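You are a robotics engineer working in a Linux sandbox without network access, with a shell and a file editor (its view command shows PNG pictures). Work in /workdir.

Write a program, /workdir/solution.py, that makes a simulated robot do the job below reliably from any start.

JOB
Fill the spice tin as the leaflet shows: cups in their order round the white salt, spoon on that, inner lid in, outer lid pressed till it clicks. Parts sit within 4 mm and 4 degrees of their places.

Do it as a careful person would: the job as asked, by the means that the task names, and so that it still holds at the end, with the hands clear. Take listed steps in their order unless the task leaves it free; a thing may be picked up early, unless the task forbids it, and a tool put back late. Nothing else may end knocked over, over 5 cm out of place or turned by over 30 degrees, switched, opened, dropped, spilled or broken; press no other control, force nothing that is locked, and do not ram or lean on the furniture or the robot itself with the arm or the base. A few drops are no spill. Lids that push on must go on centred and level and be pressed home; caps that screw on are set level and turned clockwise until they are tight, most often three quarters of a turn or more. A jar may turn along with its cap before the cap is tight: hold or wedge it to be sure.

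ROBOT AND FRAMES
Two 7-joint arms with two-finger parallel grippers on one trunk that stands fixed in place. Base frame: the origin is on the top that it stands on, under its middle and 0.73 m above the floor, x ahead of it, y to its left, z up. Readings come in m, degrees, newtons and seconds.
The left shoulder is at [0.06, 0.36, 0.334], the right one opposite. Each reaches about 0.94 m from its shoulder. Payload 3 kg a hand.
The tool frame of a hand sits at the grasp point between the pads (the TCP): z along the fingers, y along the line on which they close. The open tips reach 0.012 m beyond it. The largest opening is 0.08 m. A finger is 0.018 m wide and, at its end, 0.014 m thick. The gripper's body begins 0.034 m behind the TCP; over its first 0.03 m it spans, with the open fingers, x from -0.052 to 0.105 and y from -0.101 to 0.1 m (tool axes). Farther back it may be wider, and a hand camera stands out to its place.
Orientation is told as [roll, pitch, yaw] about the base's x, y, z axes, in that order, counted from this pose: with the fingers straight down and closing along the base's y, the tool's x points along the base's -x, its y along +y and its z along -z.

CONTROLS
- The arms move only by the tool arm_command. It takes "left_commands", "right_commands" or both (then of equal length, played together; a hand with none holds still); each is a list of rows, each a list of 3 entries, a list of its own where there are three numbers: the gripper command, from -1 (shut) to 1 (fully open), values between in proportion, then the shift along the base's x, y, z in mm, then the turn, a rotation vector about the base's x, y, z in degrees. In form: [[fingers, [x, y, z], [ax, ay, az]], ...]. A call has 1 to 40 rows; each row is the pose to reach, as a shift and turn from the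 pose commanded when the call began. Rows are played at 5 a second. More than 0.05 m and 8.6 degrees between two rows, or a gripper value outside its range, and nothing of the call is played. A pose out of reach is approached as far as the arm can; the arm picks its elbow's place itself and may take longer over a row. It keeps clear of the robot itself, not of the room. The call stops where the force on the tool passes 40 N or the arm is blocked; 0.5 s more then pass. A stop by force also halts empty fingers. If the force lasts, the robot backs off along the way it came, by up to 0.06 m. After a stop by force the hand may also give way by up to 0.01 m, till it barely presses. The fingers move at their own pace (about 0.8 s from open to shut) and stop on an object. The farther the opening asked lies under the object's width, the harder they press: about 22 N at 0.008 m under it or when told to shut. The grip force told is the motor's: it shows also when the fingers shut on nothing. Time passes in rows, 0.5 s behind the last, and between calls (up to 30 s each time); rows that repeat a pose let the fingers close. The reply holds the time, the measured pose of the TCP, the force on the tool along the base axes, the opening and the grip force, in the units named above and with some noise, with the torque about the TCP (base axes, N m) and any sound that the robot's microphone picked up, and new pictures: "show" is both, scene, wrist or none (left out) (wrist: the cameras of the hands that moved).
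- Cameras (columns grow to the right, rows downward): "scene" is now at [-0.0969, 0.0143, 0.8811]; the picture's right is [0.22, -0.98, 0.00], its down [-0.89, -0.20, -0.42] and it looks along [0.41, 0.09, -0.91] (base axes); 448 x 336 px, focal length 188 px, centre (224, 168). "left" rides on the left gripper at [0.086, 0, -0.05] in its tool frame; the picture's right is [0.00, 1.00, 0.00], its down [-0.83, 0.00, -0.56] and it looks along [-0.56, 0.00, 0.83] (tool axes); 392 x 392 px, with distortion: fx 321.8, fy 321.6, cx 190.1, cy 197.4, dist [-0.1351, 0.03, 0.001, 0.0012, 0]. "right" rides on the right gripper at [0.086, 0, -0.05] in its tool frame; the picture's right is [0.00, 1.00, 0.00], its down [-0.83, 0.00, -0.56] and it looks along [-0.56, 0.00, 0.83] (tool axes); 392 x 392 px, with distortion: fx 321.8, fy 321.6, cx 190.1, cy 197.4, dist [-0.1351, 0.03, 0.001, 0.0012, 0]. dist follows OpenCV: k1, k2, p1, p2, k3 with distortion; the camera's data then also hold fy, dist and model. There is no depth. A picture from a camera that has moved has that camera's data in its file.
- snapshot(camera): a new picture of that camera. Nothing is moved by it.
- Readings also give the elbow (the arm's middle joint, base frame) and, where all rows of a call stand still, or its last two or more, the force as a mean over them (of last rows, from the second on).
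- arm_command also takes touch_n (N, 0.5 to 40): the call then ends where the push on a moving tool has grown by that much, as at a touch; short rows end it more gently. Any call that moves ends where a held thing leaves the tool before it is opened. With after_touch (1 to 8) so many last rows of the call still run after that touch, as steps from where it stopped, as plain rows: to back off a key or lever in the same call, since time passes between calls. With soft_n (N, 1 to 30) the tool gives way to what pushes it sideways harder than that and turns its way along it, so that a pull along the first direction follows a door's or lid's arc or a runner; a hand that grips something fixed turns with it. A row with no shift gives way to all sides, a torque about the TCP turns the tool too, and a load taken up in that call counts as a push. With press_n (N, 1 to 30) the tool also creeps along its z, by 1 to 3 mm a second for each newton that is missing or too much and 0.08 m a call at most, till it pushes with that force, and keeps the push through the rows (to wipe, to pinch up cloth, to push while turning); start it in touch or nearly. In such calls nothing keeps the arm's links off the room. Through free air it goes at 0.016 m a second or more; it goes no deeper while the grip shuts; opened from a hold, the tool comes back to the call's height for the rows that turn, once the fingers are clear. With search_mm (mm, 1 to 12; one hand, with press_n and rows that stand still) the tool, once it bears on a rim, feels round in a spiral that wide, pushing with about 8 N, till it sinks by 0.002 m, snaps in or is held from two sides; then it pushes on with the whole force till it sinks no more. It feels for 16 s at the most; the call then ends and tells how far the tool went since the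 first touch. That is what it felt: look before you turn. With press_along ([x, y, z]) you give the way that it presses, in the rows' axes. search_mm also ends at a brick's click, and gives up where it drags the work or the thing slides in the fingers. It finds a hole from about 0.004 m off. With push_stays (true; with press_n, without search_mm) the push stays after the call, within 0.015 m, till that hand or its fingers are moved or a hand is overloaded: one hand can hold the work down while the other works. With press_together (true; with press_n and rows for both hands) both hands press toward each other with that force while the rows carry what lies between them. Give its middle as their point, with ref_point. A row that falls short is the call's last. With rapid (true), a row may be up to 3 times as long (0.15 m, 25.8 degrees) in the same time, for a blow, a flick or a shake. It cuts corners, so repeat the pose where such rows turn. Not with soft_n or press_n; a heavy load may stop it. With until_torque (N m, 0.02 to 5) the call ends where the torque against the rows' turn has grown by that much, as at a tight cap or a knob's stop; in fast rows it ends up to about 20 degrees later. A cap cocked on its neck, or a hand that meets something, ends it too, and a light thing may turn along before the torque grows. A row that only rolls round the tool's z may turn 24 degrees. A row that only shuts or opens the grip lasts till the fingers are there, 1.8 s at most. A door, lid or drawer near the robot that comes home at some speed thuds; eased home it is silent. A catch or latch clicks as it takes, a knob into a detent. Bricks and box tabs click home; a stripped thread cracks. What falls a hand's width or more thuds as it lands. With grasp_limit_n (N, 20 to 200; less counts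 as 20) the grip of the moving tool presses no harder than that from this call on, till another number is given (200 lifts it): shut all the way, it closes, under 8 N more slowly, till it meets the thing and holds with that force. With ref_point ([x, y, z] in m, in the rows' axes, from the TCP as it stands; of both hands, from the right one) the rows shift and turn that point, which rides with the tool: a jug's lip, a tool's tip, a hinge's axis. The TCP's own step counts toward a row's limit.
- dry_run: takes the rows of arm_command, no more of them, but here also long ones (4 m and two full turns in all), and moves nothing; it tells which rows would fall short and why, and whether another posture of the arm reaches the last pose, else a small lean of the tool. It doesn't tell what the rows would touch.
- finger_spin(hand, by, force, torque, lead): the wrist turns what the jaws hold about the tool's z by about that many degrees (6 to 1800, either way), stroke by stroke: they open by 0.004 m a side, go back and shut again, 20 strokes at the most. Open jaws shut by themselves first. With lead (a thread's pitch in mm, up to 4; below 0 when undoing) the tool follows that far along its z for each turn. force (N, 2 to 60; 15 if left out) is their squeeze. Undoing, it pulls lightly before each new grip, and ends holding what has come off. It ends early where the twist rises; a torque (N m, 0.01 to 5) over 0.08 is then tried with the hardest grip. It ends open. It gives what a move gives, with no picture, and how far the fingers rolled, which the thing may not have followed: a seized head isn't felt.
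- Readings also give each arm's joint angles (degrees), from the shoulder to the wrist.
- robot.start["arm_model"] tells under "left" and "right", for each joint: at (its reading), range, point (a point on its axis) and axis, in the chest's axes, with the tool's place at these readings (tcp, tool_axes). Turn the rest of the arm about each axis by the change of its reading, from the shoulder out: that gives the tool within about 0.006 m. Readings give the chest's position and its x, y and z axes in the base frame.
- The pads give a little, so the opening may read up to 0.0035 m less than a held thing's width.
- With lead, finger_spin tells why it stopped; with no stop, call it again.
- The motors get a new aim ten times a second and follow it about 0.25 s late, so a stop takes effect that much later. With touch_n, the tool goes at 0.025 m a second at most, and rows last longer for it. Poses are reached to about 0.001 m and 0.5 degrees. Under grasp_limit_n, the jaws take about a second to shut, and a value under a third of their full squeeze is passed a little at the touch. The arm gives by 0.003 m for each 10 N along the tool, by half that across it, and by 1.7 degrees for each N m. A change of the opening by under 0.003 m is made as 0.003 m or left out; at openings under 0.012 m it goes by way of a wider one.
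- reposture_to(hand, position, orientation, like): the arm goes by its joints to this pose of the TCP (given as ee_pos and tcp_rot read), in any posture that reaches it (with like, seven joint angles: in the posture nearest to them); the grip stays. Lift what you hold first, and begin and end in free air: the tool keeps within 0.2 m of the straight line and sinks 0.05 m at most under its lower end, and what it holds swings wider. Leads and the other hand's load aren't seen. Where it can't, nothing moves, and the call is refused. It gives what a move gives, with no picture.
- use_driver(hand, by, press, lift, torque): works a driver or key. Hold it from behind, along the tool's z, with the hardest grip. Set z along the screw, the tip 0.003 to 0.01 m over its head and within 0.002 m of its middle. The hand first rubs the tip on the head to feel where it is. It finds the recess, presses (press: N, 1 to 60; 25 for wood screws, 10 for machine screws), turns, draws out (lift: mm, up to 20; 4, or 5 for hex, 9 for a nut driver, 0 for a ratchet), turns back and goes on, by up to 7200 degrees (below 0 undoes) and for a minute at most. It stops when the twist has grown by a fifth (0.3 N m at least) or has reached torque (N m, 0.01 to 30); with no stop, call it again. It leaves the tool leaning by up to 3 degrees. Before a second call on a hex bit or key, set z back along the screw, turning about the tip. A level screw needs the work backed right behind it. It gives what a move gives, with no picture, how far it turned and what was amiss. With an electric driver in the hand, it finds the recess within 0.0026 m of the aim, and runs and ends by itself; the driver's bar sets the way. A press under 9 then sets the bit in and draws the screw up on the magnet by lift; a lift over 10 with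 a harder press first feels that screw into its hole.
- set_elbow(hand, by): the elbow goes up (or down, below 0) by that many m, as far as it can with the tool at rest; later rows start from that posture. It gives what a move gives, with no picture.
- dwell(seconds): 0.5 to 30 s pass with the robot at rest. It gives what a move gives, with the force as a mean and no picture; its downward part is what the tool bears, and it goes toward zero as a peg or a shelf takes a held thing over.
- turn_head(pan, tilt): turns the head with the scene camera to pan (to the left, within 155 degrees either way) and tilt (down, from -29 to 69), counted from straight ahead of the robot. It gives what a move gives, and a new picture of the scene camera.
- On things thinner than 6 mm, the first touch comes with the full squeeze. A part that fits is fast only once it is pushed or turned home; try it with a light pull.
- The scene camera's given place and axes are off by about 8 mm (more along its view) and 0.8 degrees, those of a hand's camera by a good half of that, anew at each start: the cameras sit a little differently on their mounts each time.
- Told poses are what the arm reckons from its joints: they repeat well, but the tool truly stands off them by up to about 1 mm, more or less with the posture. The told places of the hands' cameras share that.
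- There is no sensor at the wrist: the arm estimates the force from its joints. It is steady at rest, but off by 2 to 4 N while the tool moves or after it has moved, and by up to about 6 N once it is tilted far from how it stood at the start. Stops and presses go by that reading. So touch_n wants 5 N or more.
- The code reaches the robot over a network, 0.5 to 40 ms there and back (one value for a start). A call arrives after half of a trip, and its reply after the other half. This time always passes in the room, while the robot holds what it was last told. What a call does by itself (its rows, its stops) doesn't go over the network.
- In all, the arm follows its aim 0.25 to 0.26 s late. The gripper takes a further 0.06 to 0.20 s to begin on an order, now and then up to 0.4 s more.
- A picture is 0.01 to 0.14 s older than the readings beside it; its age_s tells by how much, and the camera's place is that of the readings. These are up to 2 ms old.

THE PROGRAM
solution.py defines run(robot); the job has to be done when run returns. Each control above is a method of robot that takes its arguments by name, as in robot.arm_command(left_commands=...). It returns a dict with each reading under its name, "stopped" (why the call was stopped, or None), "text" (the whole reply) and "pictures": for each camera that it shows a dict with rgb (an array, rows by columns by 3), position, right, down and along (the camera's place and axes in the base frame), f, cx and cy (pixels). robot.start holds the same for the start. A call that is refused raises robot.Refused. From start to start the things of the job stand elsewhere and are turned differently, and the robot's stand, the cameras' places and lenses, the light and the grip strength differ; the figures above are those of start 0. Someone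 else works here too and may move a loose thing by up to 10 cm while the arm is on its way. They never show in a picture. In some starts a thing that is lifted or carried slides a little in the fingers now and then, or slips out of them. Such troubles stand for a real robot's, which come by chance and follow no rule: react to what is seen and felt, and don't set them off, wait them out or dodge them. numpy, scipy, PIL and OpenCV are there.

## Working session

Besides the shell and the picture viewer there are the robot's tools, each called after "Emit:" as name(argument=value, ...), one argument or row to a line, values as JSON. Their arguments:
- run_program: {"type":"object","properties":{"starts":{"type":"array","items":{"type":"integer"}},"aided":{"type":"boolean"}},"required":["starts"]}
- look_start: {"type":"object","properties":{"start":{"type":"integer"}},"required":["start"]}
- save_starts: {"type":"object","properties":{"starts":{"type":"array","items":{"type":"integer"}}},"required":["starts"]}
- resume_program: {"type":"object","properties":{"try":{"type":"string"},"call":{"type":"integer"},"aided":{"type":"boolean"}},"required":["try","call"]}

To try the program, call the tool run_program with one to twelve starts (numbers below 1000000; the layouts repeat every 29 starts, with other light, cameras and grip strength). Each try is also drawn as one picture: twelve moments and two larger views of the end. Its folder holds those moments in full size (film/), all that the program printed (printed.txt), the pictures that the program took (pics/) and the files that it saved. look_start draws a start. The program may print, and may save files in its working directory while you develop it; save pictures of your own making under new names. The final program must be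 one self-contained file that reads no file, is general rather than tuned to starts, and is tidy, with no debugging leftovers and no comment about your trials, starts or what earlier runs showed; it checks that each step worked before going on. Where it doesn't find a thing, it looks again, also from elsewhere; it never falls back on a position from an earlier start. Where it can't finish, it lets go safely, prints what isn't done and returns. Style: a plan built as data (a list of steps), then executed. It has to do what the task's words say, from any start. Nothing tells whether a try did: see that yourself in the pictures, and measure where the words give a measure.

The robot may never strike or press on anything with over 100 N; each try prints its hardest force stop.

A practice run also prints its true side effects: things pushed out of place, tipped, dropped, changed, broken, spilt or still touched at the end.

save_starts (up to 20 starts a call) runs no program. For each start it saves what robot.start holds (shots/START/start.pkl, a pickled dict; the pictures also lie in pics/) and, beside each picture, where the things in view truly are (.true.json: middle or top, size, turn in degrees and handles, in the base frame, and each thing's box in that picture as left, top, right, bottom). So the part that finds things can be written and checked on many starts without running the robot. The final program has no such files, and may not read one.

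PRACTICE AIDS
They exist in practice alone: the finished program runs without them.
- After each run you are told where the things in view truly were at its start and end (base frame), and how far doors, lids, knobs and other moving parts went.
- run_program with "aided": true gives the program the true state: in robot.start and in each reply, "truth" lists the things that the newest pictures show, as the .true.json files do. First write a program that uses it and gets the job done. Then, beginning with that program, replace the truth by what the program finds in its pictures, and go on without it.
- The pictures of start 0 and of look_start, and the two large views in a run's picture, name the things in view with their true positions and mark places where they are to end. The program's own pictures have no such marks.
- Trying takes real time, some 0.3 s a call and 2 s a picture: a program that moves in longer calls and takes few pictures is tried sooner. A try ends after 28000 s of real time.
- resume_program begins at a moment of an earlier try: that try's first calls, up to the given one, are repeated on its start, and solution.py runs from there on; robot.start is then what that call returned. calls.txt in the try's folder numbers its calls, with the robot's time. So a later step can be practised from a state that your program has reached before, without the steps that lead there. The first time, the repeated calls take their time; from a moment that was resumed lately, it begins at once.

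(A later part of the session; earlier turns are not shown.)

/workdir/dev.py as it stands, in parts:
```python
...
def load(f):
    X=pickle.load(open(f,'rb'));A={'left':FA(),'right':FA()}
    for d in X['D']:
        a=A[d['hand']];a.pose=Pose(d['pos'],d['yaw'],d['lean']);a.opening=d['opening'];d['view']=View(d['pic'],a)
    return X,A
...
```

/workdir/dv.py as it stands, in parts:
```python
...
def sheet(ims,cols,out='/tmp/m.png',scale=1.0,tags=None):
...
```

```bash
cd /workdir && ls && cat head.py && cat src/a_motion.py
```

```text
dev.py
dv.py
head.py
kin.py
lib0.py
mont.py
pics
runs
shots
solution.py
src
start0
t1.py
t2.py
t3.py
tab.py
import numpy as np, cv2, pickle
from scipy.ndimage import gaussian_filter1d, maximum_filter
from scipy.optimize import least_squares, linear_sum_assignment
from scipy.spatial.transform import Rotation
UP=np.array([0,0,1.]); SHOULDER_ROOM=0.33
TEAL=np.array([55,100,97],np.float32)
class Trouble(Exception): pass
# ---------------------------------------------------------------- poses and arms

def turn(vector):
    """Rotation matrix of a rotation vector given in degrees."""
    return Rotation.from_rotvec(vector, degrees=True).as_matrix()


def heading(degrees):
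    return np.array([np.cos(np.radians(degrees)), np.sin(np.radians(degrees)), 0.0])


def bearing(vector):
    return np.degrees(np.arctan2(vector[1], vector[0]))


def wrap(angle, about=0.0, period=360.0):
    return about + (angle - about + period / 2) % period - period / 2


def gap(a, b):
    """Level distance between two points."""
    return float(np.hypot(a[0] - b[0], a[1] - b[1]))


def at_height(point, z):
    return np.array([point[0], point[1], z])


def lean_towards(direction, degrees):
    """Level rotation vector that tips the vertical towards a bearing."""
    return degrees * heading(direction + 90)


def lean_of(axis):
    """Level rotation vector that takes the vertical to an axis."""
    return lean_towards(bearing(axis), np.degrees(np.arccos(np.clip(axis[2], -1, 1))))


class Pose:
    """A tool pose: fingers down, turned by yaw about the vertical, then leaned."""

    def __init__(self, pos, yaw=0.0, lean=(0.0, 0.0, 0.0)):
        self.pos, self.yaw, self.lean = np.array(pos, float), float(yaw), np.array(lean, float)
        self.rot = turn(self.lean) @ turn(self.yaw * UP)
        self.axes = self.rot * [-1, 1, -1]

    def at(self, pos):
        return Pose(pos, self.yaw, self.lean)

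    def shifted(self, shift):
        return self.at(self.pos + shift)

    def backed(self, distance):
        return self.shifted(-distance * self.axes[:, 2])

    def blend(self, other, share):
        return Pose(self.pos + share * (other.pos - self.pos), self.yaw + share * (other.yaw - self.yaw),
                    self.lean + share * (other.lean - self.lean))


class Arm:
    """One arm with its gripper and camera."""

    def __init__(self, robot, name):
        self.robot, self.name = robot, name
        start = robot.start
        self.shoulder = np.add(start["chest position"], start["arm_model"][name]["point"][0])
        self.fingers = 1.0
        self.mount = np.zeros(6)
        self.calibrated = False
        self.read(start)
        self.aim = self.pose

    def read(self, reply):
        pos = np.array(reply[self.name + "_ee_pos"])
        rot = Rotation.from_euler("xyz", reply[self.name + "_tcp_rot"], degrees=True).as_matrix()
        lean = lean_of(rot[:, 2])
        yaw = bearing((turn(lean).T @ rot)[:, 0])
        self.pose = Pose(pos, wrap(yaw, self.outward(pos)), lean)
        self.opening = reply[self.name + "_opening"]
        self.reply = reply

    def outward(self, point):
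        return bearing(point - self.shoulder)

    def reach(self, point):
        return gap(point, self.shoulder)

    def path(self, start, stops, step, twist):
        """Poses through the stops, in short steps, bent round the arm's own shoulder."""
        poses = []
        for stop in stops:
            least = min(self.reach(start.pos), self.reach(stop.pos), SHOULDER_ROOM)
            swing = abs(stop.yaw - start.yaw) + np.linalg.norm(stop.lean - start.lean)
            count = int(max(1, np.ceil(np.linalg.norm(stop.pos - start.pos) / step), np.ceil(swing / twist)))
            for k in range(1, count + 1):
                pose = start.blend(stop, k / count)
                poses.append(pose.shifted(max(0, least - self.reach(pose.pos)) * heading(self.outward(pose.pos))))
            start = stop
        return poses

    def rows(self, poses):
        rows, last = [], np.zeros(3)
        for pose in poses:
            vector = Rotation.from_matrix(pose.rot @ self.aim.rot.T).as_rotvec(degrees=True)
            other = vector * (1 - 360 / max(np.linalg.norm(vector), 1e-6))
            last = min(vector, other, key=lambda v: np.linalg.norm(v - last))
            rows.append([self.fingers, (1000 * (pose.pos - self.aim.pos)).tolist(), last.tolist()])
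        return {self.name + "_commands": rows}

    def can_follow(self, stops):
        poses = self.path(self.aim, stops, 0.12, 45)
        return "every row is in reach" in self.robot.dry_run(**self.rows(poses[:40]))["text"]

    def play(self, poses, **options):
        """Plays the poses; returns why the arm stopped early, or None."""
        for first in range(0, len(poses), 40):
            part = poses[first:first + 40]
            self.read(self.robot.arm_command(**self.rows(part), **options))
            self.aim = part[-1]
            if self.reply["stopped"] or np.linalg.norm(self.aim.pos - self.pose.pos) > 0.004:
                self.aim = self.pose
                return self.reply["stopped"] or "the pose is out of reach"
        return None

    def move(self, *stops, step=0.028):
        why = self.play(self.path(self.aim, stops, step, 7))
        if why:
            raise Trouble(f"the {self.name} arm did not get through: {why}")

    def look(self):
        return View(self.robot.snapshot(camera=self.name)["pictures"][self.name], self)
```

```bash
cd /workdir && cat src/b_vision.py && cat dev.py dv.py mont.py tab.py && cat t3.py
```

```text
# ---------------------------------------------------------------- seeing

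class View:
    """A picture, balanced on the board's colour, with the geometry of its camera."""

    def __init__(self, picture, arm=None):
        self.arm = arm
        self.told_pos = np.array(picture["position"], float)
        self.told_axes = np.array([picture[key] for key in ("right", "down", "along")], float).T
        self.focal = np.array([picture["f"], picture.get("fy", picture["f"])])
        self.middle = np.array([picture["cx"], picture["cy"]])
        self.dist = np.array(picture.get("dist", np.zeros(5)), float)
        rgb = cv2.GaussianBlur(picture["rgb"].astype(np.float32), (0, 0), 0.6)
        red, green, blue = np.moveaxis(rgb, -1, 0)
        self.teal = (green > 1.22 * red + 2) & (blue > 1.08 * red) & (blue < 1.35 * green)
        self.rgb = rgb * (TEAL / np.median(rgb[self.teal], axis=0)) if self.teal.mean() > 0.02 else rgb
        self.clear = np.ones(rgb.shape[:2], np.uint8)
        if arm:
            self.hide_fingers(arm)

    def hide_fingers(self, arm):
        for side in (-1, 1):
            for inner, outer, low, high in ((-0.004, 0.019, 0.016, -0.014), (0.002, 0.034, -0.008, -0.036)):
                corners = [(x, side * (arm.opening / 2 + y), z)
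                           for x in (-0.013, 0.013) for y in (inner, outer) for z in (low, high)]
                pixels = self.pixels(arm.pose.pos + corners @ arm.pose.axes.T)
                cv2.fillConvexPoly(self.clear, cv2.convexHull(np.clip(pixels, -500, 900).astype(np.int32)), 0)

    def frame(self, mount=None):
        """The camera's place and axes, corrected for how it sits on its mount."""
        if mount is None:
            mount = self.arm.mount if self.arm else np.zeros(6)
        return self.told_pos + self.told_axes @ mount[:3], self.told_axes @ turn(mount[3:])

    def rays(self, points):
        pos, axes = self.frame()
        local = (points - pos) @ axes
        return local / np.maximum(local[..., 2:], 1e-3)

    def pixels(self, points):
        flat = np.clip(self.rays(points)[..., :2], -1.6, 1.6)
        x, y = flat[..., 0], flat[..., 1]
        k1, k2, p1, p2, k3 = self.dist
        r2 = x * x + y * y
        radial = 1 + r2 * (k1 + r2 * (k2 + r2 * k3))
        bent = (x * radial + 2 * p1 * x * y + p2 * (r2 + 2 * x * x), y * radial + p1 * (r2 + 2 * y * y) + 2 * p2 * x * y)
        return np.stack(bent, -1) * self.focal + self.middle - 0.5

    def sample(self, points, image=None):
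        """The picture's values at a two-dimensional array of points, and which of the points are in sight."""
        pixels = self.pixels(points).astype(np.float32)
        image = self.rgb if image is None else image
        return (cv2.remap(image.astype(np.float32), pixels, None, cv2.INTER_LINEAR),
                cv2.remap(self.clear, pixels, None, cv2.INTER_NEAREST) > 0)

    def grain(self, point):
        """The length that one pixel covers at a point."""
        return np.linalg.norm(point - self.told_pos) / self.focal[0]


def spokes(axis, count):
    angles = np.linspace(0, 2 * np.pi, count, endpoint=False)
    return np.stack([np.cos(angles), np.sin(angles), 0 * angles], -1) @ turn(lean_of(axis)).T


def grid(centre, half_x, half_y, step):
    xs, ys = np.meshgrid(np.arange(-half_x, half_x + 1e-9, step), np.arange(-half_y, half_y + 1e-9, step), indexing="ij")
    return centre + np.stack([xs, ys, 0 * xs], -1)


def tint(rgb):
    """Colour without brightness."""
    return (rgb + 3) / (rgb.sum(-1, keepdims=True) + 9)


def ring_scores(view, centres, axis, radius, margin):
    """How much each centre looks like the middle of a ring that is of one tint inside and different outside."""
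    directions = spokes(axis, 24)
    scores = []
    for part in np.array_split(centres.reshape(-1, 1, 3), centres.size // 30000 + 1):
        inside, seen = view.sample(part + (radius - margin) * directions)
        outside, seen_too = view.sample(part + (radius + margin) * directions)
        seen &= seen_too
        count = np.maximum(seen.sum(1), 17)
        step = np.abs(np.log((inside + 8) / (outside + 8))).max(-1)
        tints = tint(inside)
        usual = (tints * seen[..., None]).sum(1, keepdims=True) / np.maximum(seen.sum(1), 1)[:, None, None]
        alike = np.clip(1.3 - np.linalg.norm(tints - usual, axis=-1) / 0.08, 0, 1)
        foreign = np.clip(np.linalg.norm(tints - tint(TEAL), axis=-1) / 0.05 - 0.4, 0, 1)
        scores.append((np.tanh(step / 0.3) * alike * foreign * seen).sum(1) / count)
    return np.concatenate(scores).reshape(centres.shape[:-1])


def trace_ring(view, centre, axis, radius, width):
    """Camera rays to the outermost clear edge within a band round a circle."""
    directions = spokes(axis, 120)
    pitch = view.grain(centre) / 4
    offsets = np.arange(-width - 4 * pitch, width + 4 * pitch, pitch)
    colours, seen = view.sample(centre + directions[:, None] * (radius + offsets)[:, None])
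    slope = np.linalg.norm(gaussian_filter1d(colours, 1.5, axis=1, order=1, mode="nearest"), axis=-1) * 4
    points = []
    for direction, profile in zip(directions[seen.all(1)], slope[seen.all(1)]):
        middle = profile[1:-1]
        peaks = np.flatnonzero((middle > profile[:-2]) & (middle >= profile[2:]) & (middle > max(4, 0.3 * profile.max())))
        if len(peaks):
            before, peak, after = profile[peaks[-1]:peaks[-1] + 3]
            offset = offsets[peaks[-1] + 1] + pitch * 0.5 * (before - after) / (before - 2 * peak + after)
            points.append(centre + direction * (radius + offset))
    return view.rays(np.reshape(points, (-1, 3)))


def ring_misses(view, rays, centre, axis, radius, mount=None):
    """How far, in pixels, each ray passes outside a circle."""
    pos, axes = view.frame(mount)
    rays = rays @ axes.T
    hits = pos + rays * ((centre - pos) @ axis / (rays @ axis))[:, None] - centre
    length = np.linalg.norm(hits, axis=1)
    tangent = np.cross(axis, hits) / length[:, None]
    across = np.cross(tangent, rays)
    foreshortening = np.abs((across * hits).sum(1)) / length / np.linalg.norm(across, axis=1)
    return (length - radius) * foreshortening / view.grain(centre)


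def fit_ring(views, centre, axis, radius, free=False, width=0.004):
    """Fits a circle to a rim: its centre, its axis and the share of the rim that lies on it.

    Unless it is free, the circle keeps its height and axis.
    """
    for band in (width, width * 0.7, 0.0015, 0.0012):
        traces = [(view, trace_ring(view, centre, axis, radius, max(band, 1.5 * view.grain(centre)))) for view in views]
        if sum(len(rays) for _, rays in traces) < 20:
            return centre, axis, 0.0

        def circle(v):
            if free:
                return centre + 0.001 * np.array([v[0], v[1], v[3]]), turn([v[4], v[5], 0]) @ axis, radius + 0.001 * v[2]
            return centre + 0.001 * np.array([v[0], v[1], 0]), axis, radius + 0.001 * v[2]

        def misses(v):
            return np.concatenate([ring_misses(view, rays, *circle(v)) for view, rays in traces] + [3 * v[2:3], 0.1 * v[3:]])

        best = least_squares(misses, np.zeros(6 if free else 3), loss="cauchy", f_scale=0.6, diff_step=None)
        centre, axis, _ = circle(best.x)
    return centre, axis, float((np.abs(best.fun[:-4 if free else -1]) < 0.9).sum() / (120 * len(views)))


def calibrate(views, centre, radius):
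    """Solves for the camera's seat on its mount from several views of the tin's rim."""
    traces = []
    for view in views:
        found = search_ring(view, centre, radius, 0.03)
        middle, axis, share = fit_ring([view], found, UP, radius, free=True, width=0.006)
        if share > 0.45:
            traces.append((view, trace_ring(view, middle, axis, radius, 0.0015)))
    if len(traces) < 4:
        return None, np.inf

    def unpack(v):
        return v[:6] * [0.001, 0.001, 0.001, 1, 1, 1], centre + 0.001 * np.array([v[6], v[7], 0]), radius + 0.001 * v[8]

    def misses(v):
        mount, middle, size = unpack(v)
        return np.concatenate([ring_misses(view, rays, middle, UP, size, mount) for view, rays in traces]
                              + [v[:3] / 3, v[3:6] / 0.3, v[8:] * 10])

    best = least_squares(misses, least_squares(misses, np.zeros(9)).x, loss="cauchy", f_scale=0.8)
    return unpack(best.x)[0], float(np.median(np.abs(best.fun))), best.x


def search_ring(view, centre, radius, span):
    centres = grid(centre, span, span, 0.002)
    return centres.reshape(-1, 3)[ring_scores(view, centres, UP, radius, 0.0025).argmax()]
exec(open('head.py').read());exec(open('src/a_motion.py').read());exec(open('src/b_vision.py').read())
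from dv import sheet
np.set_printoptions(precision=2,suppress=True,linewidth=160)
class FA:
    def __init__(s): s.mount=np.zeros(6)
def load(f):
    X=pickle.load(open(f,'rb'));A={'left':FA(),'right':FA()}
    for d in X['D']:
        a=A[d['hand']];a.pose=Pose(d['pos'],d['yaw'],d['lean']);a.opening=d['opening'];d['view']=View(d['pic'],a)
    return X,A
def draw(v,c,ax,r,im=None):
    im=np.clip(v.rgb,0,255).astype('u1').copy() if im is None else im
    for p in v.pixels(c+r*spokes(ax,40)): cv2.circle(im,tuple((p*16).astype(int)),8,(255,0,255),-1,cv2.LINE_AA,4)
    return im
import pickle,numpy as np,sys
from PIL import Image,ImageDraw
def sheet(ims,cols,out='/tmp/m.png',scale=1.0,tags=None):
    ims=[Image.fromarray(np.clip(i,0,255).astype('u1')).convert('RGB') for i in ims]
    ims=[i.resize((int(i.width*scale),int(i.height*scale)),Image.BICUBIC) for i in ims]
    w=max(i.width for i in ims);h=max(i.height for i in ims)
    M=Image.new('RGB',(w*cols,h*((len(ims)+cols-1)//cols)))
    for k,i in enumerate(ims):
        if tags: ImageDraw.Draw(i).text((2,2),str(tags[k]),fill=(255,255,0))
        M.paste(i,(k%cols*w,k//cols*h))
    M.save(out)
import sys,numpy as np
from PIL import Image,ImageDraw
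def mont(files,cols,scale,out='/tmp/m.png'):
    ims=[Image.open(f).convert('RGB') for f in files]
    ims=[i.resize((int(i.width*scale),int(i.height*scale)),Image.BICUBIC) for i in ims]
    w=max(i.width for i in ims);h=max(i.height for i in ims)
    M=Image.new('RGB',(w*cols,h*((len(ims)+cols-1)//cols)))
    for k,i in enumerate(ims):
        ImageDraw.Draw(i).text((2,2),files[k].split('/')[-1],fill=(255,255,0))
        M.paste(i,(k%cols*w,k//cols*h))
    M.save(out)
if __name__=='__main__':
    mont(sys.argv[4:],int(sys.argv[1]),float(sys.argv[2]),sys.argv[3])
import json,pickle,sys
for s in range(int(sys.argv[1]),int(sys.argv[2])):
    d=pickle.load(open(f'shots/{s}/start.pkl','rb'))
    print('==',s,d['left_ee_pos'],d['right_ee_pos'],d['head pan, tilt'],d['pictures']['scene']['position'],d['pictures']['scene']['f'],d['chest position'])
    for t in json.load(open(f'shots/{s}/pics/000_scene.true.json'))['things']:
        print('   ',t['name'],t.get('centre'),t.get('size'),t.get('yaw'),t.get('tilt'),t.get('foot_top_z'),{k:v for k,v in t.items() if k not in('name','centre','size','yaw','tilt','foot_top_z','box','corners','own_corners')})
from dev import *
for s in (0,20,13):
    X,A=load(f'runs/009_start{s}/data.pkl');T=X['D'][-1]['truth']
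    V=[d['view'] for d in X['D'] if d['tag']=='calib' and d['hand']=='left']
    c=at_height(T['spice tin']['centre'],0.0812)
    m,e,x=calibrate(V,c,0.0875);A['left'].mount=m
    obs=[]
    for d in X['D']:
        if d['hand']!='left':continue
        v=d['view']
        for n,t in T.items():
            if not('cup' in n or n=='spice tin') or t['tilt']: continue
            R,z=(0.027,0.0495) if 'cup' in n else (0.0875,0.0812)
            c=at_height(t['centre'],z)
            if not v.sample(c+R*spokes(UP,12)[None])[1].all(): continue
            cc,ax,sh=fit_ring([v],c,UP,R,free=True,width=0.005)
            if sh>0.7: obs.append((n,v,trace_ring(v,cc,ax,R,0.0015),c,R,d['tag']))
    names=sorted({o[0] for o in obs})
    for useF,useK in((0,0),(1,0),(1,1)):
        def res(p):
            out=[]
            for n,v,r,c,R,_ in obs:
                r=r.copy();r2=(r[:,:2]**2).sum(1,keepdims=True);r[:,:2]*=(1+useF*p[6]/100+useK*p[7]/100*r2)
                k=names.index(n);cup=R<0.05
                out.append(ring_misses(v,r,c+0.001*np.r_[p[12+2*k:14+2*k],p[8+cup]],UP,R+0.001*p[10+cup],p[:6]*[.001,.001,.001,1,1,1]))
            return np.concatenate(out+[0.01*p,p[12:]])
        b=least_squares(res,np.zeros(12+2*len(names)),loss='soft_l1',f_scale=0.7)
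        print(s,len(obs),b.x[:6],'f,k',b.x[6:8],'dz tin,cup',b.x[8:10],'dr',b.x[10:12],'med',np.median(abs(b.fun)).round(2),b.x[12:].reshape(-1,2).mean(0),b.x[12:].reshape(-1,2).std(0))
```

```bash
cd /workdir && cat solution.py | tail -90 && ls runs runs/009_start0 && python3 tab.py 0 2 && cat shots/0/pics/000_scene.true.json | head -c 3000; nproc
```

```text
    def reach(self, point):
        return gap(point, self.shoulder)

    def path(self, start, stops, step, twist):
        """Poses through the stops, in short steps, bent round the arm's own shoulder."""
        poses = []
        for stop in stops:
            least = min(self.reach(start.pos), self.reach(stop.pos), SHOULDER_ROOM)
            swing = abs(stop.yaw - start.yaw) + np.linalg.norm(stop.lean - start.lean)
            count = int(max(1, np.ceil(np.linalg.norm(stop.pos - start.pos) / step), np.ceil(swing / twist)))
            for k in range(1, count + 1):
                pose = start.blend(stop, k / count)
                poses.append(pose.shifted(max(0, least - self.reach(pose.pos)) * heading(self.outward(pose.pos))))
            start = stop
        return poses

    def rows(self, poses):
        rows, last = [], np.zeros(3)
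        for pose in poses:
            vector = Rotation.from_matrix(pose.rot @ self.aim.rot.T).as_rotvec(degrees=True)
            other = vector * (1 - 360 / max(np.linalg.norm(vector), 1e-6))
            last = min(vector, other, key=lambda v: np.linalg.norm(v - last))
            rows.append([self.fingers, (1000 * (pose.pos - self.aim.pos)).tolist(), last.tolist()])
        return {self.name + "_commands": rows}

    def can_follow(self, stops):
        poses = self.path(self.aim, stops, 0.12, 45)
        return "every row is in reach" in self.robot.dry_run(**self.rows(poses[:40]))["text"]

    def play(self, poses, **options):
        """Plays the poses; returns why the arm stopped early, or None."""
        for first in range(0, len(poses), 40):
            part = poses[first:first + 40]
            self.read(self.robot.arm_command(**self.rows(part), **options))
            self.aim = part[-1]
            if self.reply["stopped"] or np.linalg.norm(self.aim.pos - self.pose.pos) > 0.004:
                self.aim = self.pose
                return self.reply["stopped"] or "the pose is out of reach"
        return None

    def move(self, *stops, step=0.028):
        why = self.play(self.path(self.aim, stops, step, 7))
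        if why:
            raise Trouble(f"the {self.name} arm did not get through: {why}")

    def look(self):
        return View(self.robot.snapshot(camera=self.name)["pictures"][self.name], self)
def run(robot):
    L,R=Arm(robot,'left'),Arm(robot,'right')
    D=[];T={t['name']:t for t in robot.start['truth']}
    def snap(a,tag):
        r=robot.snapshot(camera=a.name)
        T.update({t['name']:t for t in r['truth']})
        D.append(dict(tag=tag,hand=a.name,pic=r['pictures'][a.name],pos=a.pose.pos,yaw=a.pose.yaw,lean=a.pose.lean,opening=a.opening,truth=dict(T)))
        print(tag,(1000*(a.pose.pos-a.aim.pos)).round(1),round(a.pose.yaw-a.aim.yaw,1),(a.pose.lean-a.aim.lean).round(1),a.reply[a.name+'_elbow'])
    y0=T['teal styling board']['centre'][1] if 'teal styling board' in T else T['inner lid']['centre'][1]+0.192
    PARK={'left':Pose([0.3,0.7,0.28],45),'right':Pose([0.48,-0.38,0.29],0)}
    def calib(a):
        c=np.array(T['spice tin']['centre']);az=a.outward(c)
        for dy,off,z,lean in((-80,(0,0),0.22,0),(0,(0.0,0.04),0.26,0),(0,(0.05,-0.02),0.22,30),(80,(0,0),0.22,0)):
            p=Pose(at_height(c,z)+turn((az+dy)*UP)@[off[0]-0.03,off[1],0],az+dy,lean_towards(az,lean))
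            a.move(p);snap(a,'calib')
    try:
        L.move(PARK['left']);R.move(PARK['right'])
        R.move(Pose([0.40,y0-0.24,0.29],0,lean_towards(0,40)));snap(R,'survey')
        calib(R)
        for n,z in(('inner lid',0.033),('glass-topped lid',0.049)):
            c=np.array(T[n]['centre']);az=R.outward(c)
            for d in (0.17,0.09):
                p=Pose(at_height(c,z),az,lean_towards(az,0 if R.reach(c)>0.3 else 35)).backed(d)
                R.move(p);snap(R,n)
            R.move(p.backed(0.1))
        R.move(PARK['right'])
        for dy in(0.35,0.17,-0.01):
            L.move(Pose([0.40,y0+dy,0.29],0,lean_towards(0,40)));snap(L,'survey')
        calib(L)
        for n in T:
            if 'cup' in n or n=='spice spoon':
                c=np.array(T[n]['centre']);az=L.outward(c);r=L.reach(c)
                p=Pose(c+[0,0,0.015],az,lean_towards(az,0 if r>0.3 else 25 if r>0.19 else 50))
                for k,q in enumerate((p.backed(0.14).shifted(0.04*heading(az)),p.backed(0.085))):
                    if k and not(T[n]['tilt'] or n=='spice spoon' or r<0.3) : L.move(q);snap(L,n);continue
                    if not L.can_follow([q]): print('no',n);break
                    L.move(q)
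                    if k or T[n]['tilt'] or n=='spice spoon' or r<0.3: snap(L,n)
                L.move(p.backed(0.14).shifted(0.04*heading(az)))
    except Trouble as e: print(e)
    pickle.dump(dict(start=robot.start['pictures']['scene'],D=D),open('data.pkl','wb'))
    print('\n'*40)
runs:
002_start1
004_start1
005_start1
006_start0
007_start0
008_start0
009_start0
009_start13
009_start16
009_start20

runs/009_start0:
calls.txt
data.pkl
film
film.png
pics
printed.txt
solution.py
== 0 [0.4531, 0.4961, 0.3067] [0.6945, -0.36, 0.306] [12.8, 65.3] [-0.0969  0.0143  0.8811] 188.1 [-0.0, -0.0001, 0.3339]
    spice tin [0.346, 0.08, 0.047] [0.175, 0.175, 0.07] -90.0 0 [0.012, 0.082] {}
    salt cup [0.501, 0.394, 0.031] [0.054, 0.054, 0.038] 127.0 0 [0.012, 0.05] {}
    turmeric cup [0.198, 0.274, 0.031] [0.054, 0.054, 0.038] -130.0 0 [0.012, 0.05] {}
    nigella cup [0.332, 0.425, 0.031] [0.054, 0.054, 0.038] 52.0 0 [0.012, 0.05] {}
    chilli cup [0.49, 0.167, 0.031] [0.054, 0.054, 0.038] -26.0 0 [0.012, 0.05] {}
    rock salt cup [0.191, 0.068, 0.031] [0.054, 0.054, 0.038] 35.0 0 [0.012, 0.05] {}
    cumin cup [0.341, 0.315, 0.031] [0.054, 0.054, 0.038] -90.0 0 [0.012, 0.05] {}
    inner lid [0.443, -0.112, 0.023] [0.164, 0.164, 0.021] -90.0 0 [0.012, 0.033] {}
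    glass-topped lid [0.207, -0.162, 0.031] [0.183, 0.183, 0.037] -149.0 0 [0.012, 0.049] {}
    red towel [0.271, 0.578, 0.025] None None None None {'top_z': 0.076, 'lies_open': 0.21}
== 1 [0.5323, 0.1469, 0.3674] [0.4664, -0.2635, 0.3314] [-18.3, 63.8] [-0.0966 -0.021   0.8829] 205.1 [0.0001, 0.0002, 0.3341]
    spice tin [0.346, -0.12, 0.047] [0.175, 0.175, 0.07] -90.0 0 [0.012, 0.082] {}
    salt cup [0.176, 0.04, 0.031] [0.054, 0.054, 0.038] -25.0 0 [0.012, 0.05] {}
    turmeric cup [0.146, -0.057, 0.027] [0.054, 0.054, 0.038] -114.0 21 [-0.004, 0.057] {}
    nigella cup [0.513, 0.203, 0.031] [0.054, 0.054, 0.038] 75.0 0 [0.012, 0.05] {}
    chilli cup [0.332, 0.021, 0.031] [0.054, 0.054, 0.038] 78.0 0 [0.012, 0.05] {}
    fennel cup [0.251, 0.115, 0.031] [0.054, 0.054, 0.038] -90.0 0 [0.012, 0.05] {}
    rock salt cup [0.351, 0.129, 0.031] [0.054, 0.054, 0.038] 165.0 0 [0.012, 0.05] {}
    cumin cup [0.166, 0.166, 0.031] [0.054, 0.054, 0.038] -37.0 0 [0.012, 0.05] {}
    spice spoon [0.251, 0.205, 0.025] [0.044, 0.02, 0.01] -90.0 0 [0.02, 0.03] {}
    inner lid [0.443, -0.312, 0.023] [0.164, 0.164, 0.021] -90.0 0 [0.012, 0.033] {}
    glass-topped lid [0.266, -0.405, 0.031] [0.183, 0.183, 0.037] -90.0 0 [0.012, 0.049] {}
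    spice tin leaflet [0.648, -0.122, 0.133] [0.42, 0.193, 0.265] -90.0 0 [0.0, 0.265] {}
    teal styling board [0.351, -0.12, 0.006] [0.78, 0.38, 0.012] -90.0 0 [0.0, 0.012] {}
{"time_s": 0.0, "things": [{"name": "spice tin", "centre": [0.346, 0.08, 0.047], "size": [0.175, 0.175, 0.07], "yaw": -90.0, "tilt": 0, "foot_top_z": [0.012, 0.082], "box": [211, 139, 248, 177]}, {"name": "salt cup", "centre": [0.501, 0.394, 0.031], "size": [0.054, 0.054, 0.038], "yaw": 127.0, "tilt": 0, "foot_top_z": [0.012, 0.05], "box": [174, 118, 185, 130]}, {"name": "turmeric cup", "centre": [0.198, 0.274, 0.031], "size": [0.054, 0.054, 0.038], "yaw": -130.0, "tilt": 0, "foot_top_z": [0.012, 0.05], "box": [177, 171, 190, 185]}, {"name": "nigella cup", "centre": [0.332, 0.425, 0.031], "size": [0.054, 0.054, 0.038], "yaw": 52.0, "tilt": 0, "foot_top_z": [0.012, 0.05], "box": [157, 142, 170, 155]}, {"name": "chilli cup", "centre": [0.49, 0.167, 0.031], "size": [0.054, 0.054, 0.038], "yaw": -26.0, "tilt": 0, "foot_top_z": [0.012, 0.05], "box": [214, 127, 224, 139]}, {"name": "rock salt cup", "centre": [0.191, 0.068, 0.031], "size": [0.054, 0.054, 0.038], "yaw": 35.0, "tilt": 0, "foot_top_z": [0.012, 0.05], "box": [219, 182, 231, 195]}, {"name": "cumin cup", "centre": [0.341, 0.315, 0.031], "size": [0.054, 0.054, 0.038], "yaw": -90.0, "tilt": 0, "foot_top_z": [0.012, 0.05], "box": [178, 145, 190, 157]}, {"name": "inner lid", "centre": [0.443, -0.112, 0.023], "size": [0.164, 0.164, 0.021], "yaw": -90.0, "tilt": 0, "foot_top_z": [0.012, 0.033], "box": [253, 139, 284, 166]}, {"name": "glass-topped lid", "centre": [0.207, -0.162, 0.031], "size": [0.183, 0.183, 0.037], "yaw": -149.0, "tilt": 0, "foot_top_z": [0.012, 0.049], "box": [254, 178, 293, 216]}, {"name": "red towel", "centre": [0.271, 0.578,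 0.025], "corners": [[0.184, 0.538, 0.013], [0.388, 0.519, 0.001], [0.35, 0.638, 0.005], [0.188, 0.635, 0.005]], "top_z": 0.076, "own_corners": [[0.364, 0.506, 0.001], [0.257, 0.598, 0.001], [0.221, 0.512, 0.001], [0.352, 0.622, 0.001]], "lies_open": 0.21, "box": [114, 138, 153, 156]}]}2
```

View /workdir/start0/pics/000_scene.png

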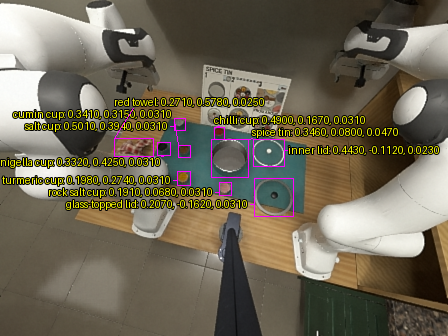

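```bash
cd /workdir && cat > t4.py <<'E'
from dev import *
ims=[];tags=[]
for s in (0,13,16,20):
    X,A=load(f'runs/009_start{s}/data.pkl')
    for d in X['D']:
        if d['tag']=='survey': ims.append(d['view'].rgb);tags.append(f"{s} {d['hand']} {d['pos'].round(2)}")
sheet(ims,4,'/tmp/m.png',1.0,tags)
E
python3 t4.py
```

```text
(no output)
```

View /tmp/m.png

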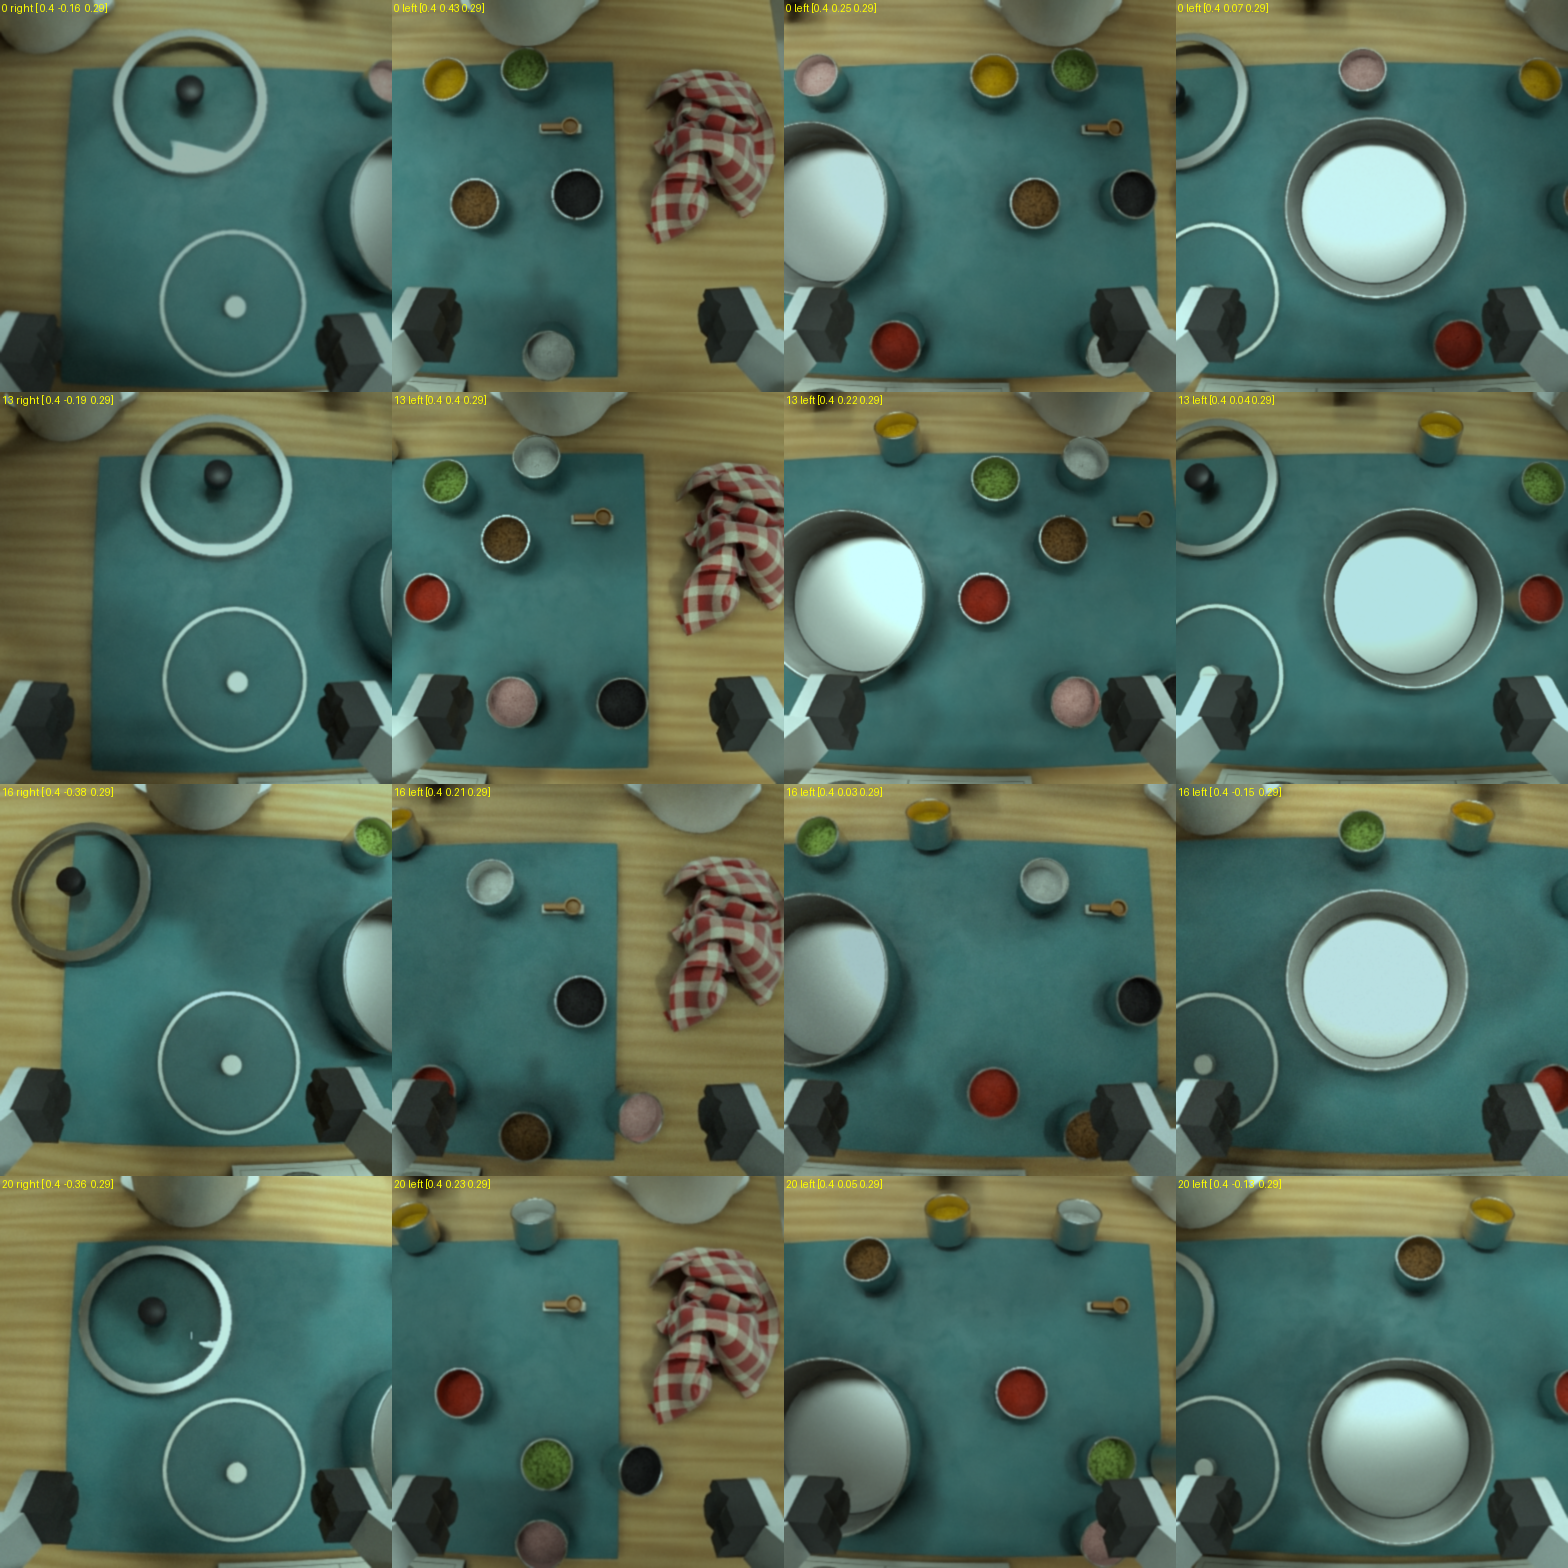

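```bash
cd /workdir && cat > tab2.py <<'E'
import json,pickle,glob,numpy as np
for s in range(29):
    T={}
    for f in sorted(glob.glob(f'shots/{s}/pics/*.true.json')):
        for t in json.load(open(f))['things']: T[t['name']]=t
    d=pickle.load(open(f'shots/{s}/start.pkl','rb'))
    o=[]
    for n,t in T.items():
        if 'towel' in n or 'leaflet' in n or 'centre' not in t: continue
        c=t['centre'];sh=np.array([0.06,0.36 if ('cup' in n or 'spoon' in n) else -0.36])
        r=np.hypot(*(np.array(c[:2])-sh))
        o.append(f"{n.replace('spice ','')[:4]}({c[0]*1000:.0f},{c[1]*1000:.0f})"+(f"T{t['tilt']}" if t.get('tilt') else '')+(f"r{r*100:.0f}" if r<0.3 else ''))
    print(s,' '.join(o))
E
python3 tab2.py
```

```text
0 tin(346,80) salt(501,394) turm(198,274)r16 nige(332,425)r28 chil(490,167) rock(191,68) cumi(341,315)r28 inne(443,-112) glas(207,-162)r25
1 tin(346,-120) salt(176,40) turm(146,-57)T21 nige(513,203) chil(332,21) fenn(251,115) rock(351,129) cumi(166,166)r22 spoo(251,205)r25 inne(443,-312) glas(266,-405)r21 teal(351,-120)
2 tin(359,-139) salt(177,124)r26 turm(295,64) nige(319,185) chil(435,11) fenn(158,26) rock(207,-122) cumi(518,173) inne(433,-331) glas(255,-422)r20 teal(343,-138)
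3 tin(346,80) salt(459,460) turm(291,314)r24 nige(165,283)r13 chil(497,150) fenn(377,480)T27 rock(397,345) cumi(525,363) inne(443,-112) glas(204,-145)r26
4 tin(308,-103) salt(419,224) turm(205,65) nige(514,192) chil(501,-96) fenn(148,166)T23r21 rock(411,116) cumi(321,154) inne(443,-312) glas(225,-495)T6r21 teal(351,-120)
5 tin(333,96) salt(433,484)T21 turm(149,156)T24r22 nige(341,400)r28 chil(492,71) fenn(280,301)r23 rock(482,371) cumi(516,451) inne(443,-112) glas(222,-132)r28 teal(351,80)
6 tin(336,78) salt(417,456) turm(194,143)r26 nige(161,256)r14 chil(493,300) rock(528,391) cumi(334,314)r28 inne(431,-115) glas(235,-290)r19
7 tin(365,-117) salt(519,149) turm(253,117) nige(171,70) chil(348,41) fenn(194,-162) rock(431,115) cumi(341,115) spoo(251,205)r25 inne(443,-312) glas(247,-486)T1r23 teal(351,-120)
8 tin(346,80) salt(473,492)T16 turm(147,255)T22r14 nige(510,398) chil(382,234) fenn(187,342)r13 rock(203,155)r25 cumi(377,327) spoo(251,405)r20 inne(443,-112) glas(216,-144)r27 spoo(251,405)r20
9 tin(348,-13) salt(404,369) turm(149,141)r24 nige(294,321)r24 chil(335,130) fenn(507,348) rock(414,271) cumi(327,224)r30 inne(427,-204) glas(229,-259)r20 teal(336,-11)
10 tin(310,-107) salt(431,200) turm(254,118) nige(427,111) chil(473,23) fenn(528,191) rock(446,288)T19 cumi(148,106)T22r27 spoo(251,205)r25 inne(443,-312) glas(251,-434)r20 teal(351,-120)
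11 tin(344,105) salt(338,432)r29 turm(510,425) nige(426,348) chil(490,159) fenn(182,70) rock(182,252)r16 spoo(249,430)r20 inne(437,-88) glas(208,-134)r27
12 tin(341,-119) salt(488,164) turm(208,-88) nige(351,192) chil(406,78) fenn(206,27) rock(456,288)T20 cumi(158,166)r22 inne(438,-310) glas(234,-323)r18 teal(346,-119)
13 tin(346,80) salt(186,341)r13 turm(147,121)T22r25 nige(455,435) chil(346,224) fenn(213,237)r20 rock(455,320) cumi(282,310)r23 inne(433,-144) glas(203,-164)r24
14 tin(353,42) salt(515,329) turm(448,434)T22 nige(167,214)r18 chil(382,228) fenn(198,110)r29 rock(382,322) cumi(175,297)r13 inne(443,-162) glas(200,-182)r23
15 tin(340,-11) salt(163,281)r13 turm(143,41)T24 nige(337,256)r30 chil(332,146) fenn(162,136)r25 rock(479,229) cumi(444,396)T20 inne(439,-202) glas(263,-297)r21 teal(345,-11)
16 tin(333,-140) salt(221,107)r30 turm(139,-25)T25 nige(353,208) chil(448,50) fenn(161,-156) rock(475,266)T19 cumi(494,151) spoo(243,187)r25 inne(426,-333) glas(217,-515)T6r22 teal(338,-140)
17 tin(337,47) salt(143,238)T23r15 turm(265,206)r26 nige(187,338)r13 chil(368,184) fenn(246,283)r20 rock(385,287) cumi(180,156)r24 inne(431,-147) glas(252,-237)r23
18 tin(335,64) salt(425,425) turm(160,56) nige(328,409)r27 chil(468,109) fenn(520,366) rock(256,260)r22 cumi(176,299)r13 inne(428,-131) glas(217,-201)r22
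19 tin(440,-9) salt(427,316) turm(183,110)r28 nige(323,323)r27 chil(411,146) fenn(192,230)r19 rock(214,-16) cumi(503,338) inne(434,-196) glas(256,-287)r21 teal(344,-3)
20 tin(408,-97) salt(149,172)T26r21 turm(145,18)T22 nige(432,284)T23 chil(352,99) fenn(425,193) rock(509,188) cumi(204,-71) inne(438,-311) glas(260,-402)r20 teal(347,-118)
21 tin(346,30) salt(188,344)r13 turm(501,282) nige(299,183)r30 chil(409,188) fenn(147,166)T21r21 rock(431,265) cumi(312,373)r25 inne(443,-162) glas(203,-216)r20
22 tin(346,80) salt(389,452) turm(150,41)T25 nige(149,177)T24r20 chil(406,227) rock(313,335)r25 cumi(205,309)r15 inne(443,-112) glas(234,-190)r24
23 tin(332,3) salt(511,270) turm(187,147)r25 nige(170,286)r13 chil(389,144) fenn(165,0) rock(379,337) cumi(335,246)r30 inne(443,-212) glas(235,-225)r22
24 tin(346,-120) salt(418,223) turm(174,5) nige(341,200) chil(473,36) fenn(210,117)r29 rock(453,121) cumi(168,188)r20 spoo(251,205)r25 inne(439,-331) glas(229,-495)T6r22 teal(351,-120)
25 tin(346,80) salt(339,326)r28 turm(205,109)r29 nige(513,367) chil(441,230) fenn(239,278)r20 rock(431,315) inne(443,-112) glas(205,-193)r22 teal(351,80)
26 tin(340,-3) salt(423,352) turm(504,297) nige(172,241)r16 chil(477,83) fenn(201,16) rock(423,232) cumi(333,232) inne(439,-194) glas(222,-313)r17 teal(345,-3)
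27 tin(346,-20) salt(168,153)r23 turm(172,248)r16 nige(518,259) chil(482,39) fenn(174,-82) rock(424,247) cumi(424,351) inne(443,-212) glas(225,-248)r20
28 tin(346,-20) salt(481,320) turm(174,-26) nige(348,322)r29 chil(483,63) fenn(151,172)T27r21 rock(426,232) cumi(179,291)r14 inne(443,-212) glas(228,-331)r17 teal(351,-20)
```

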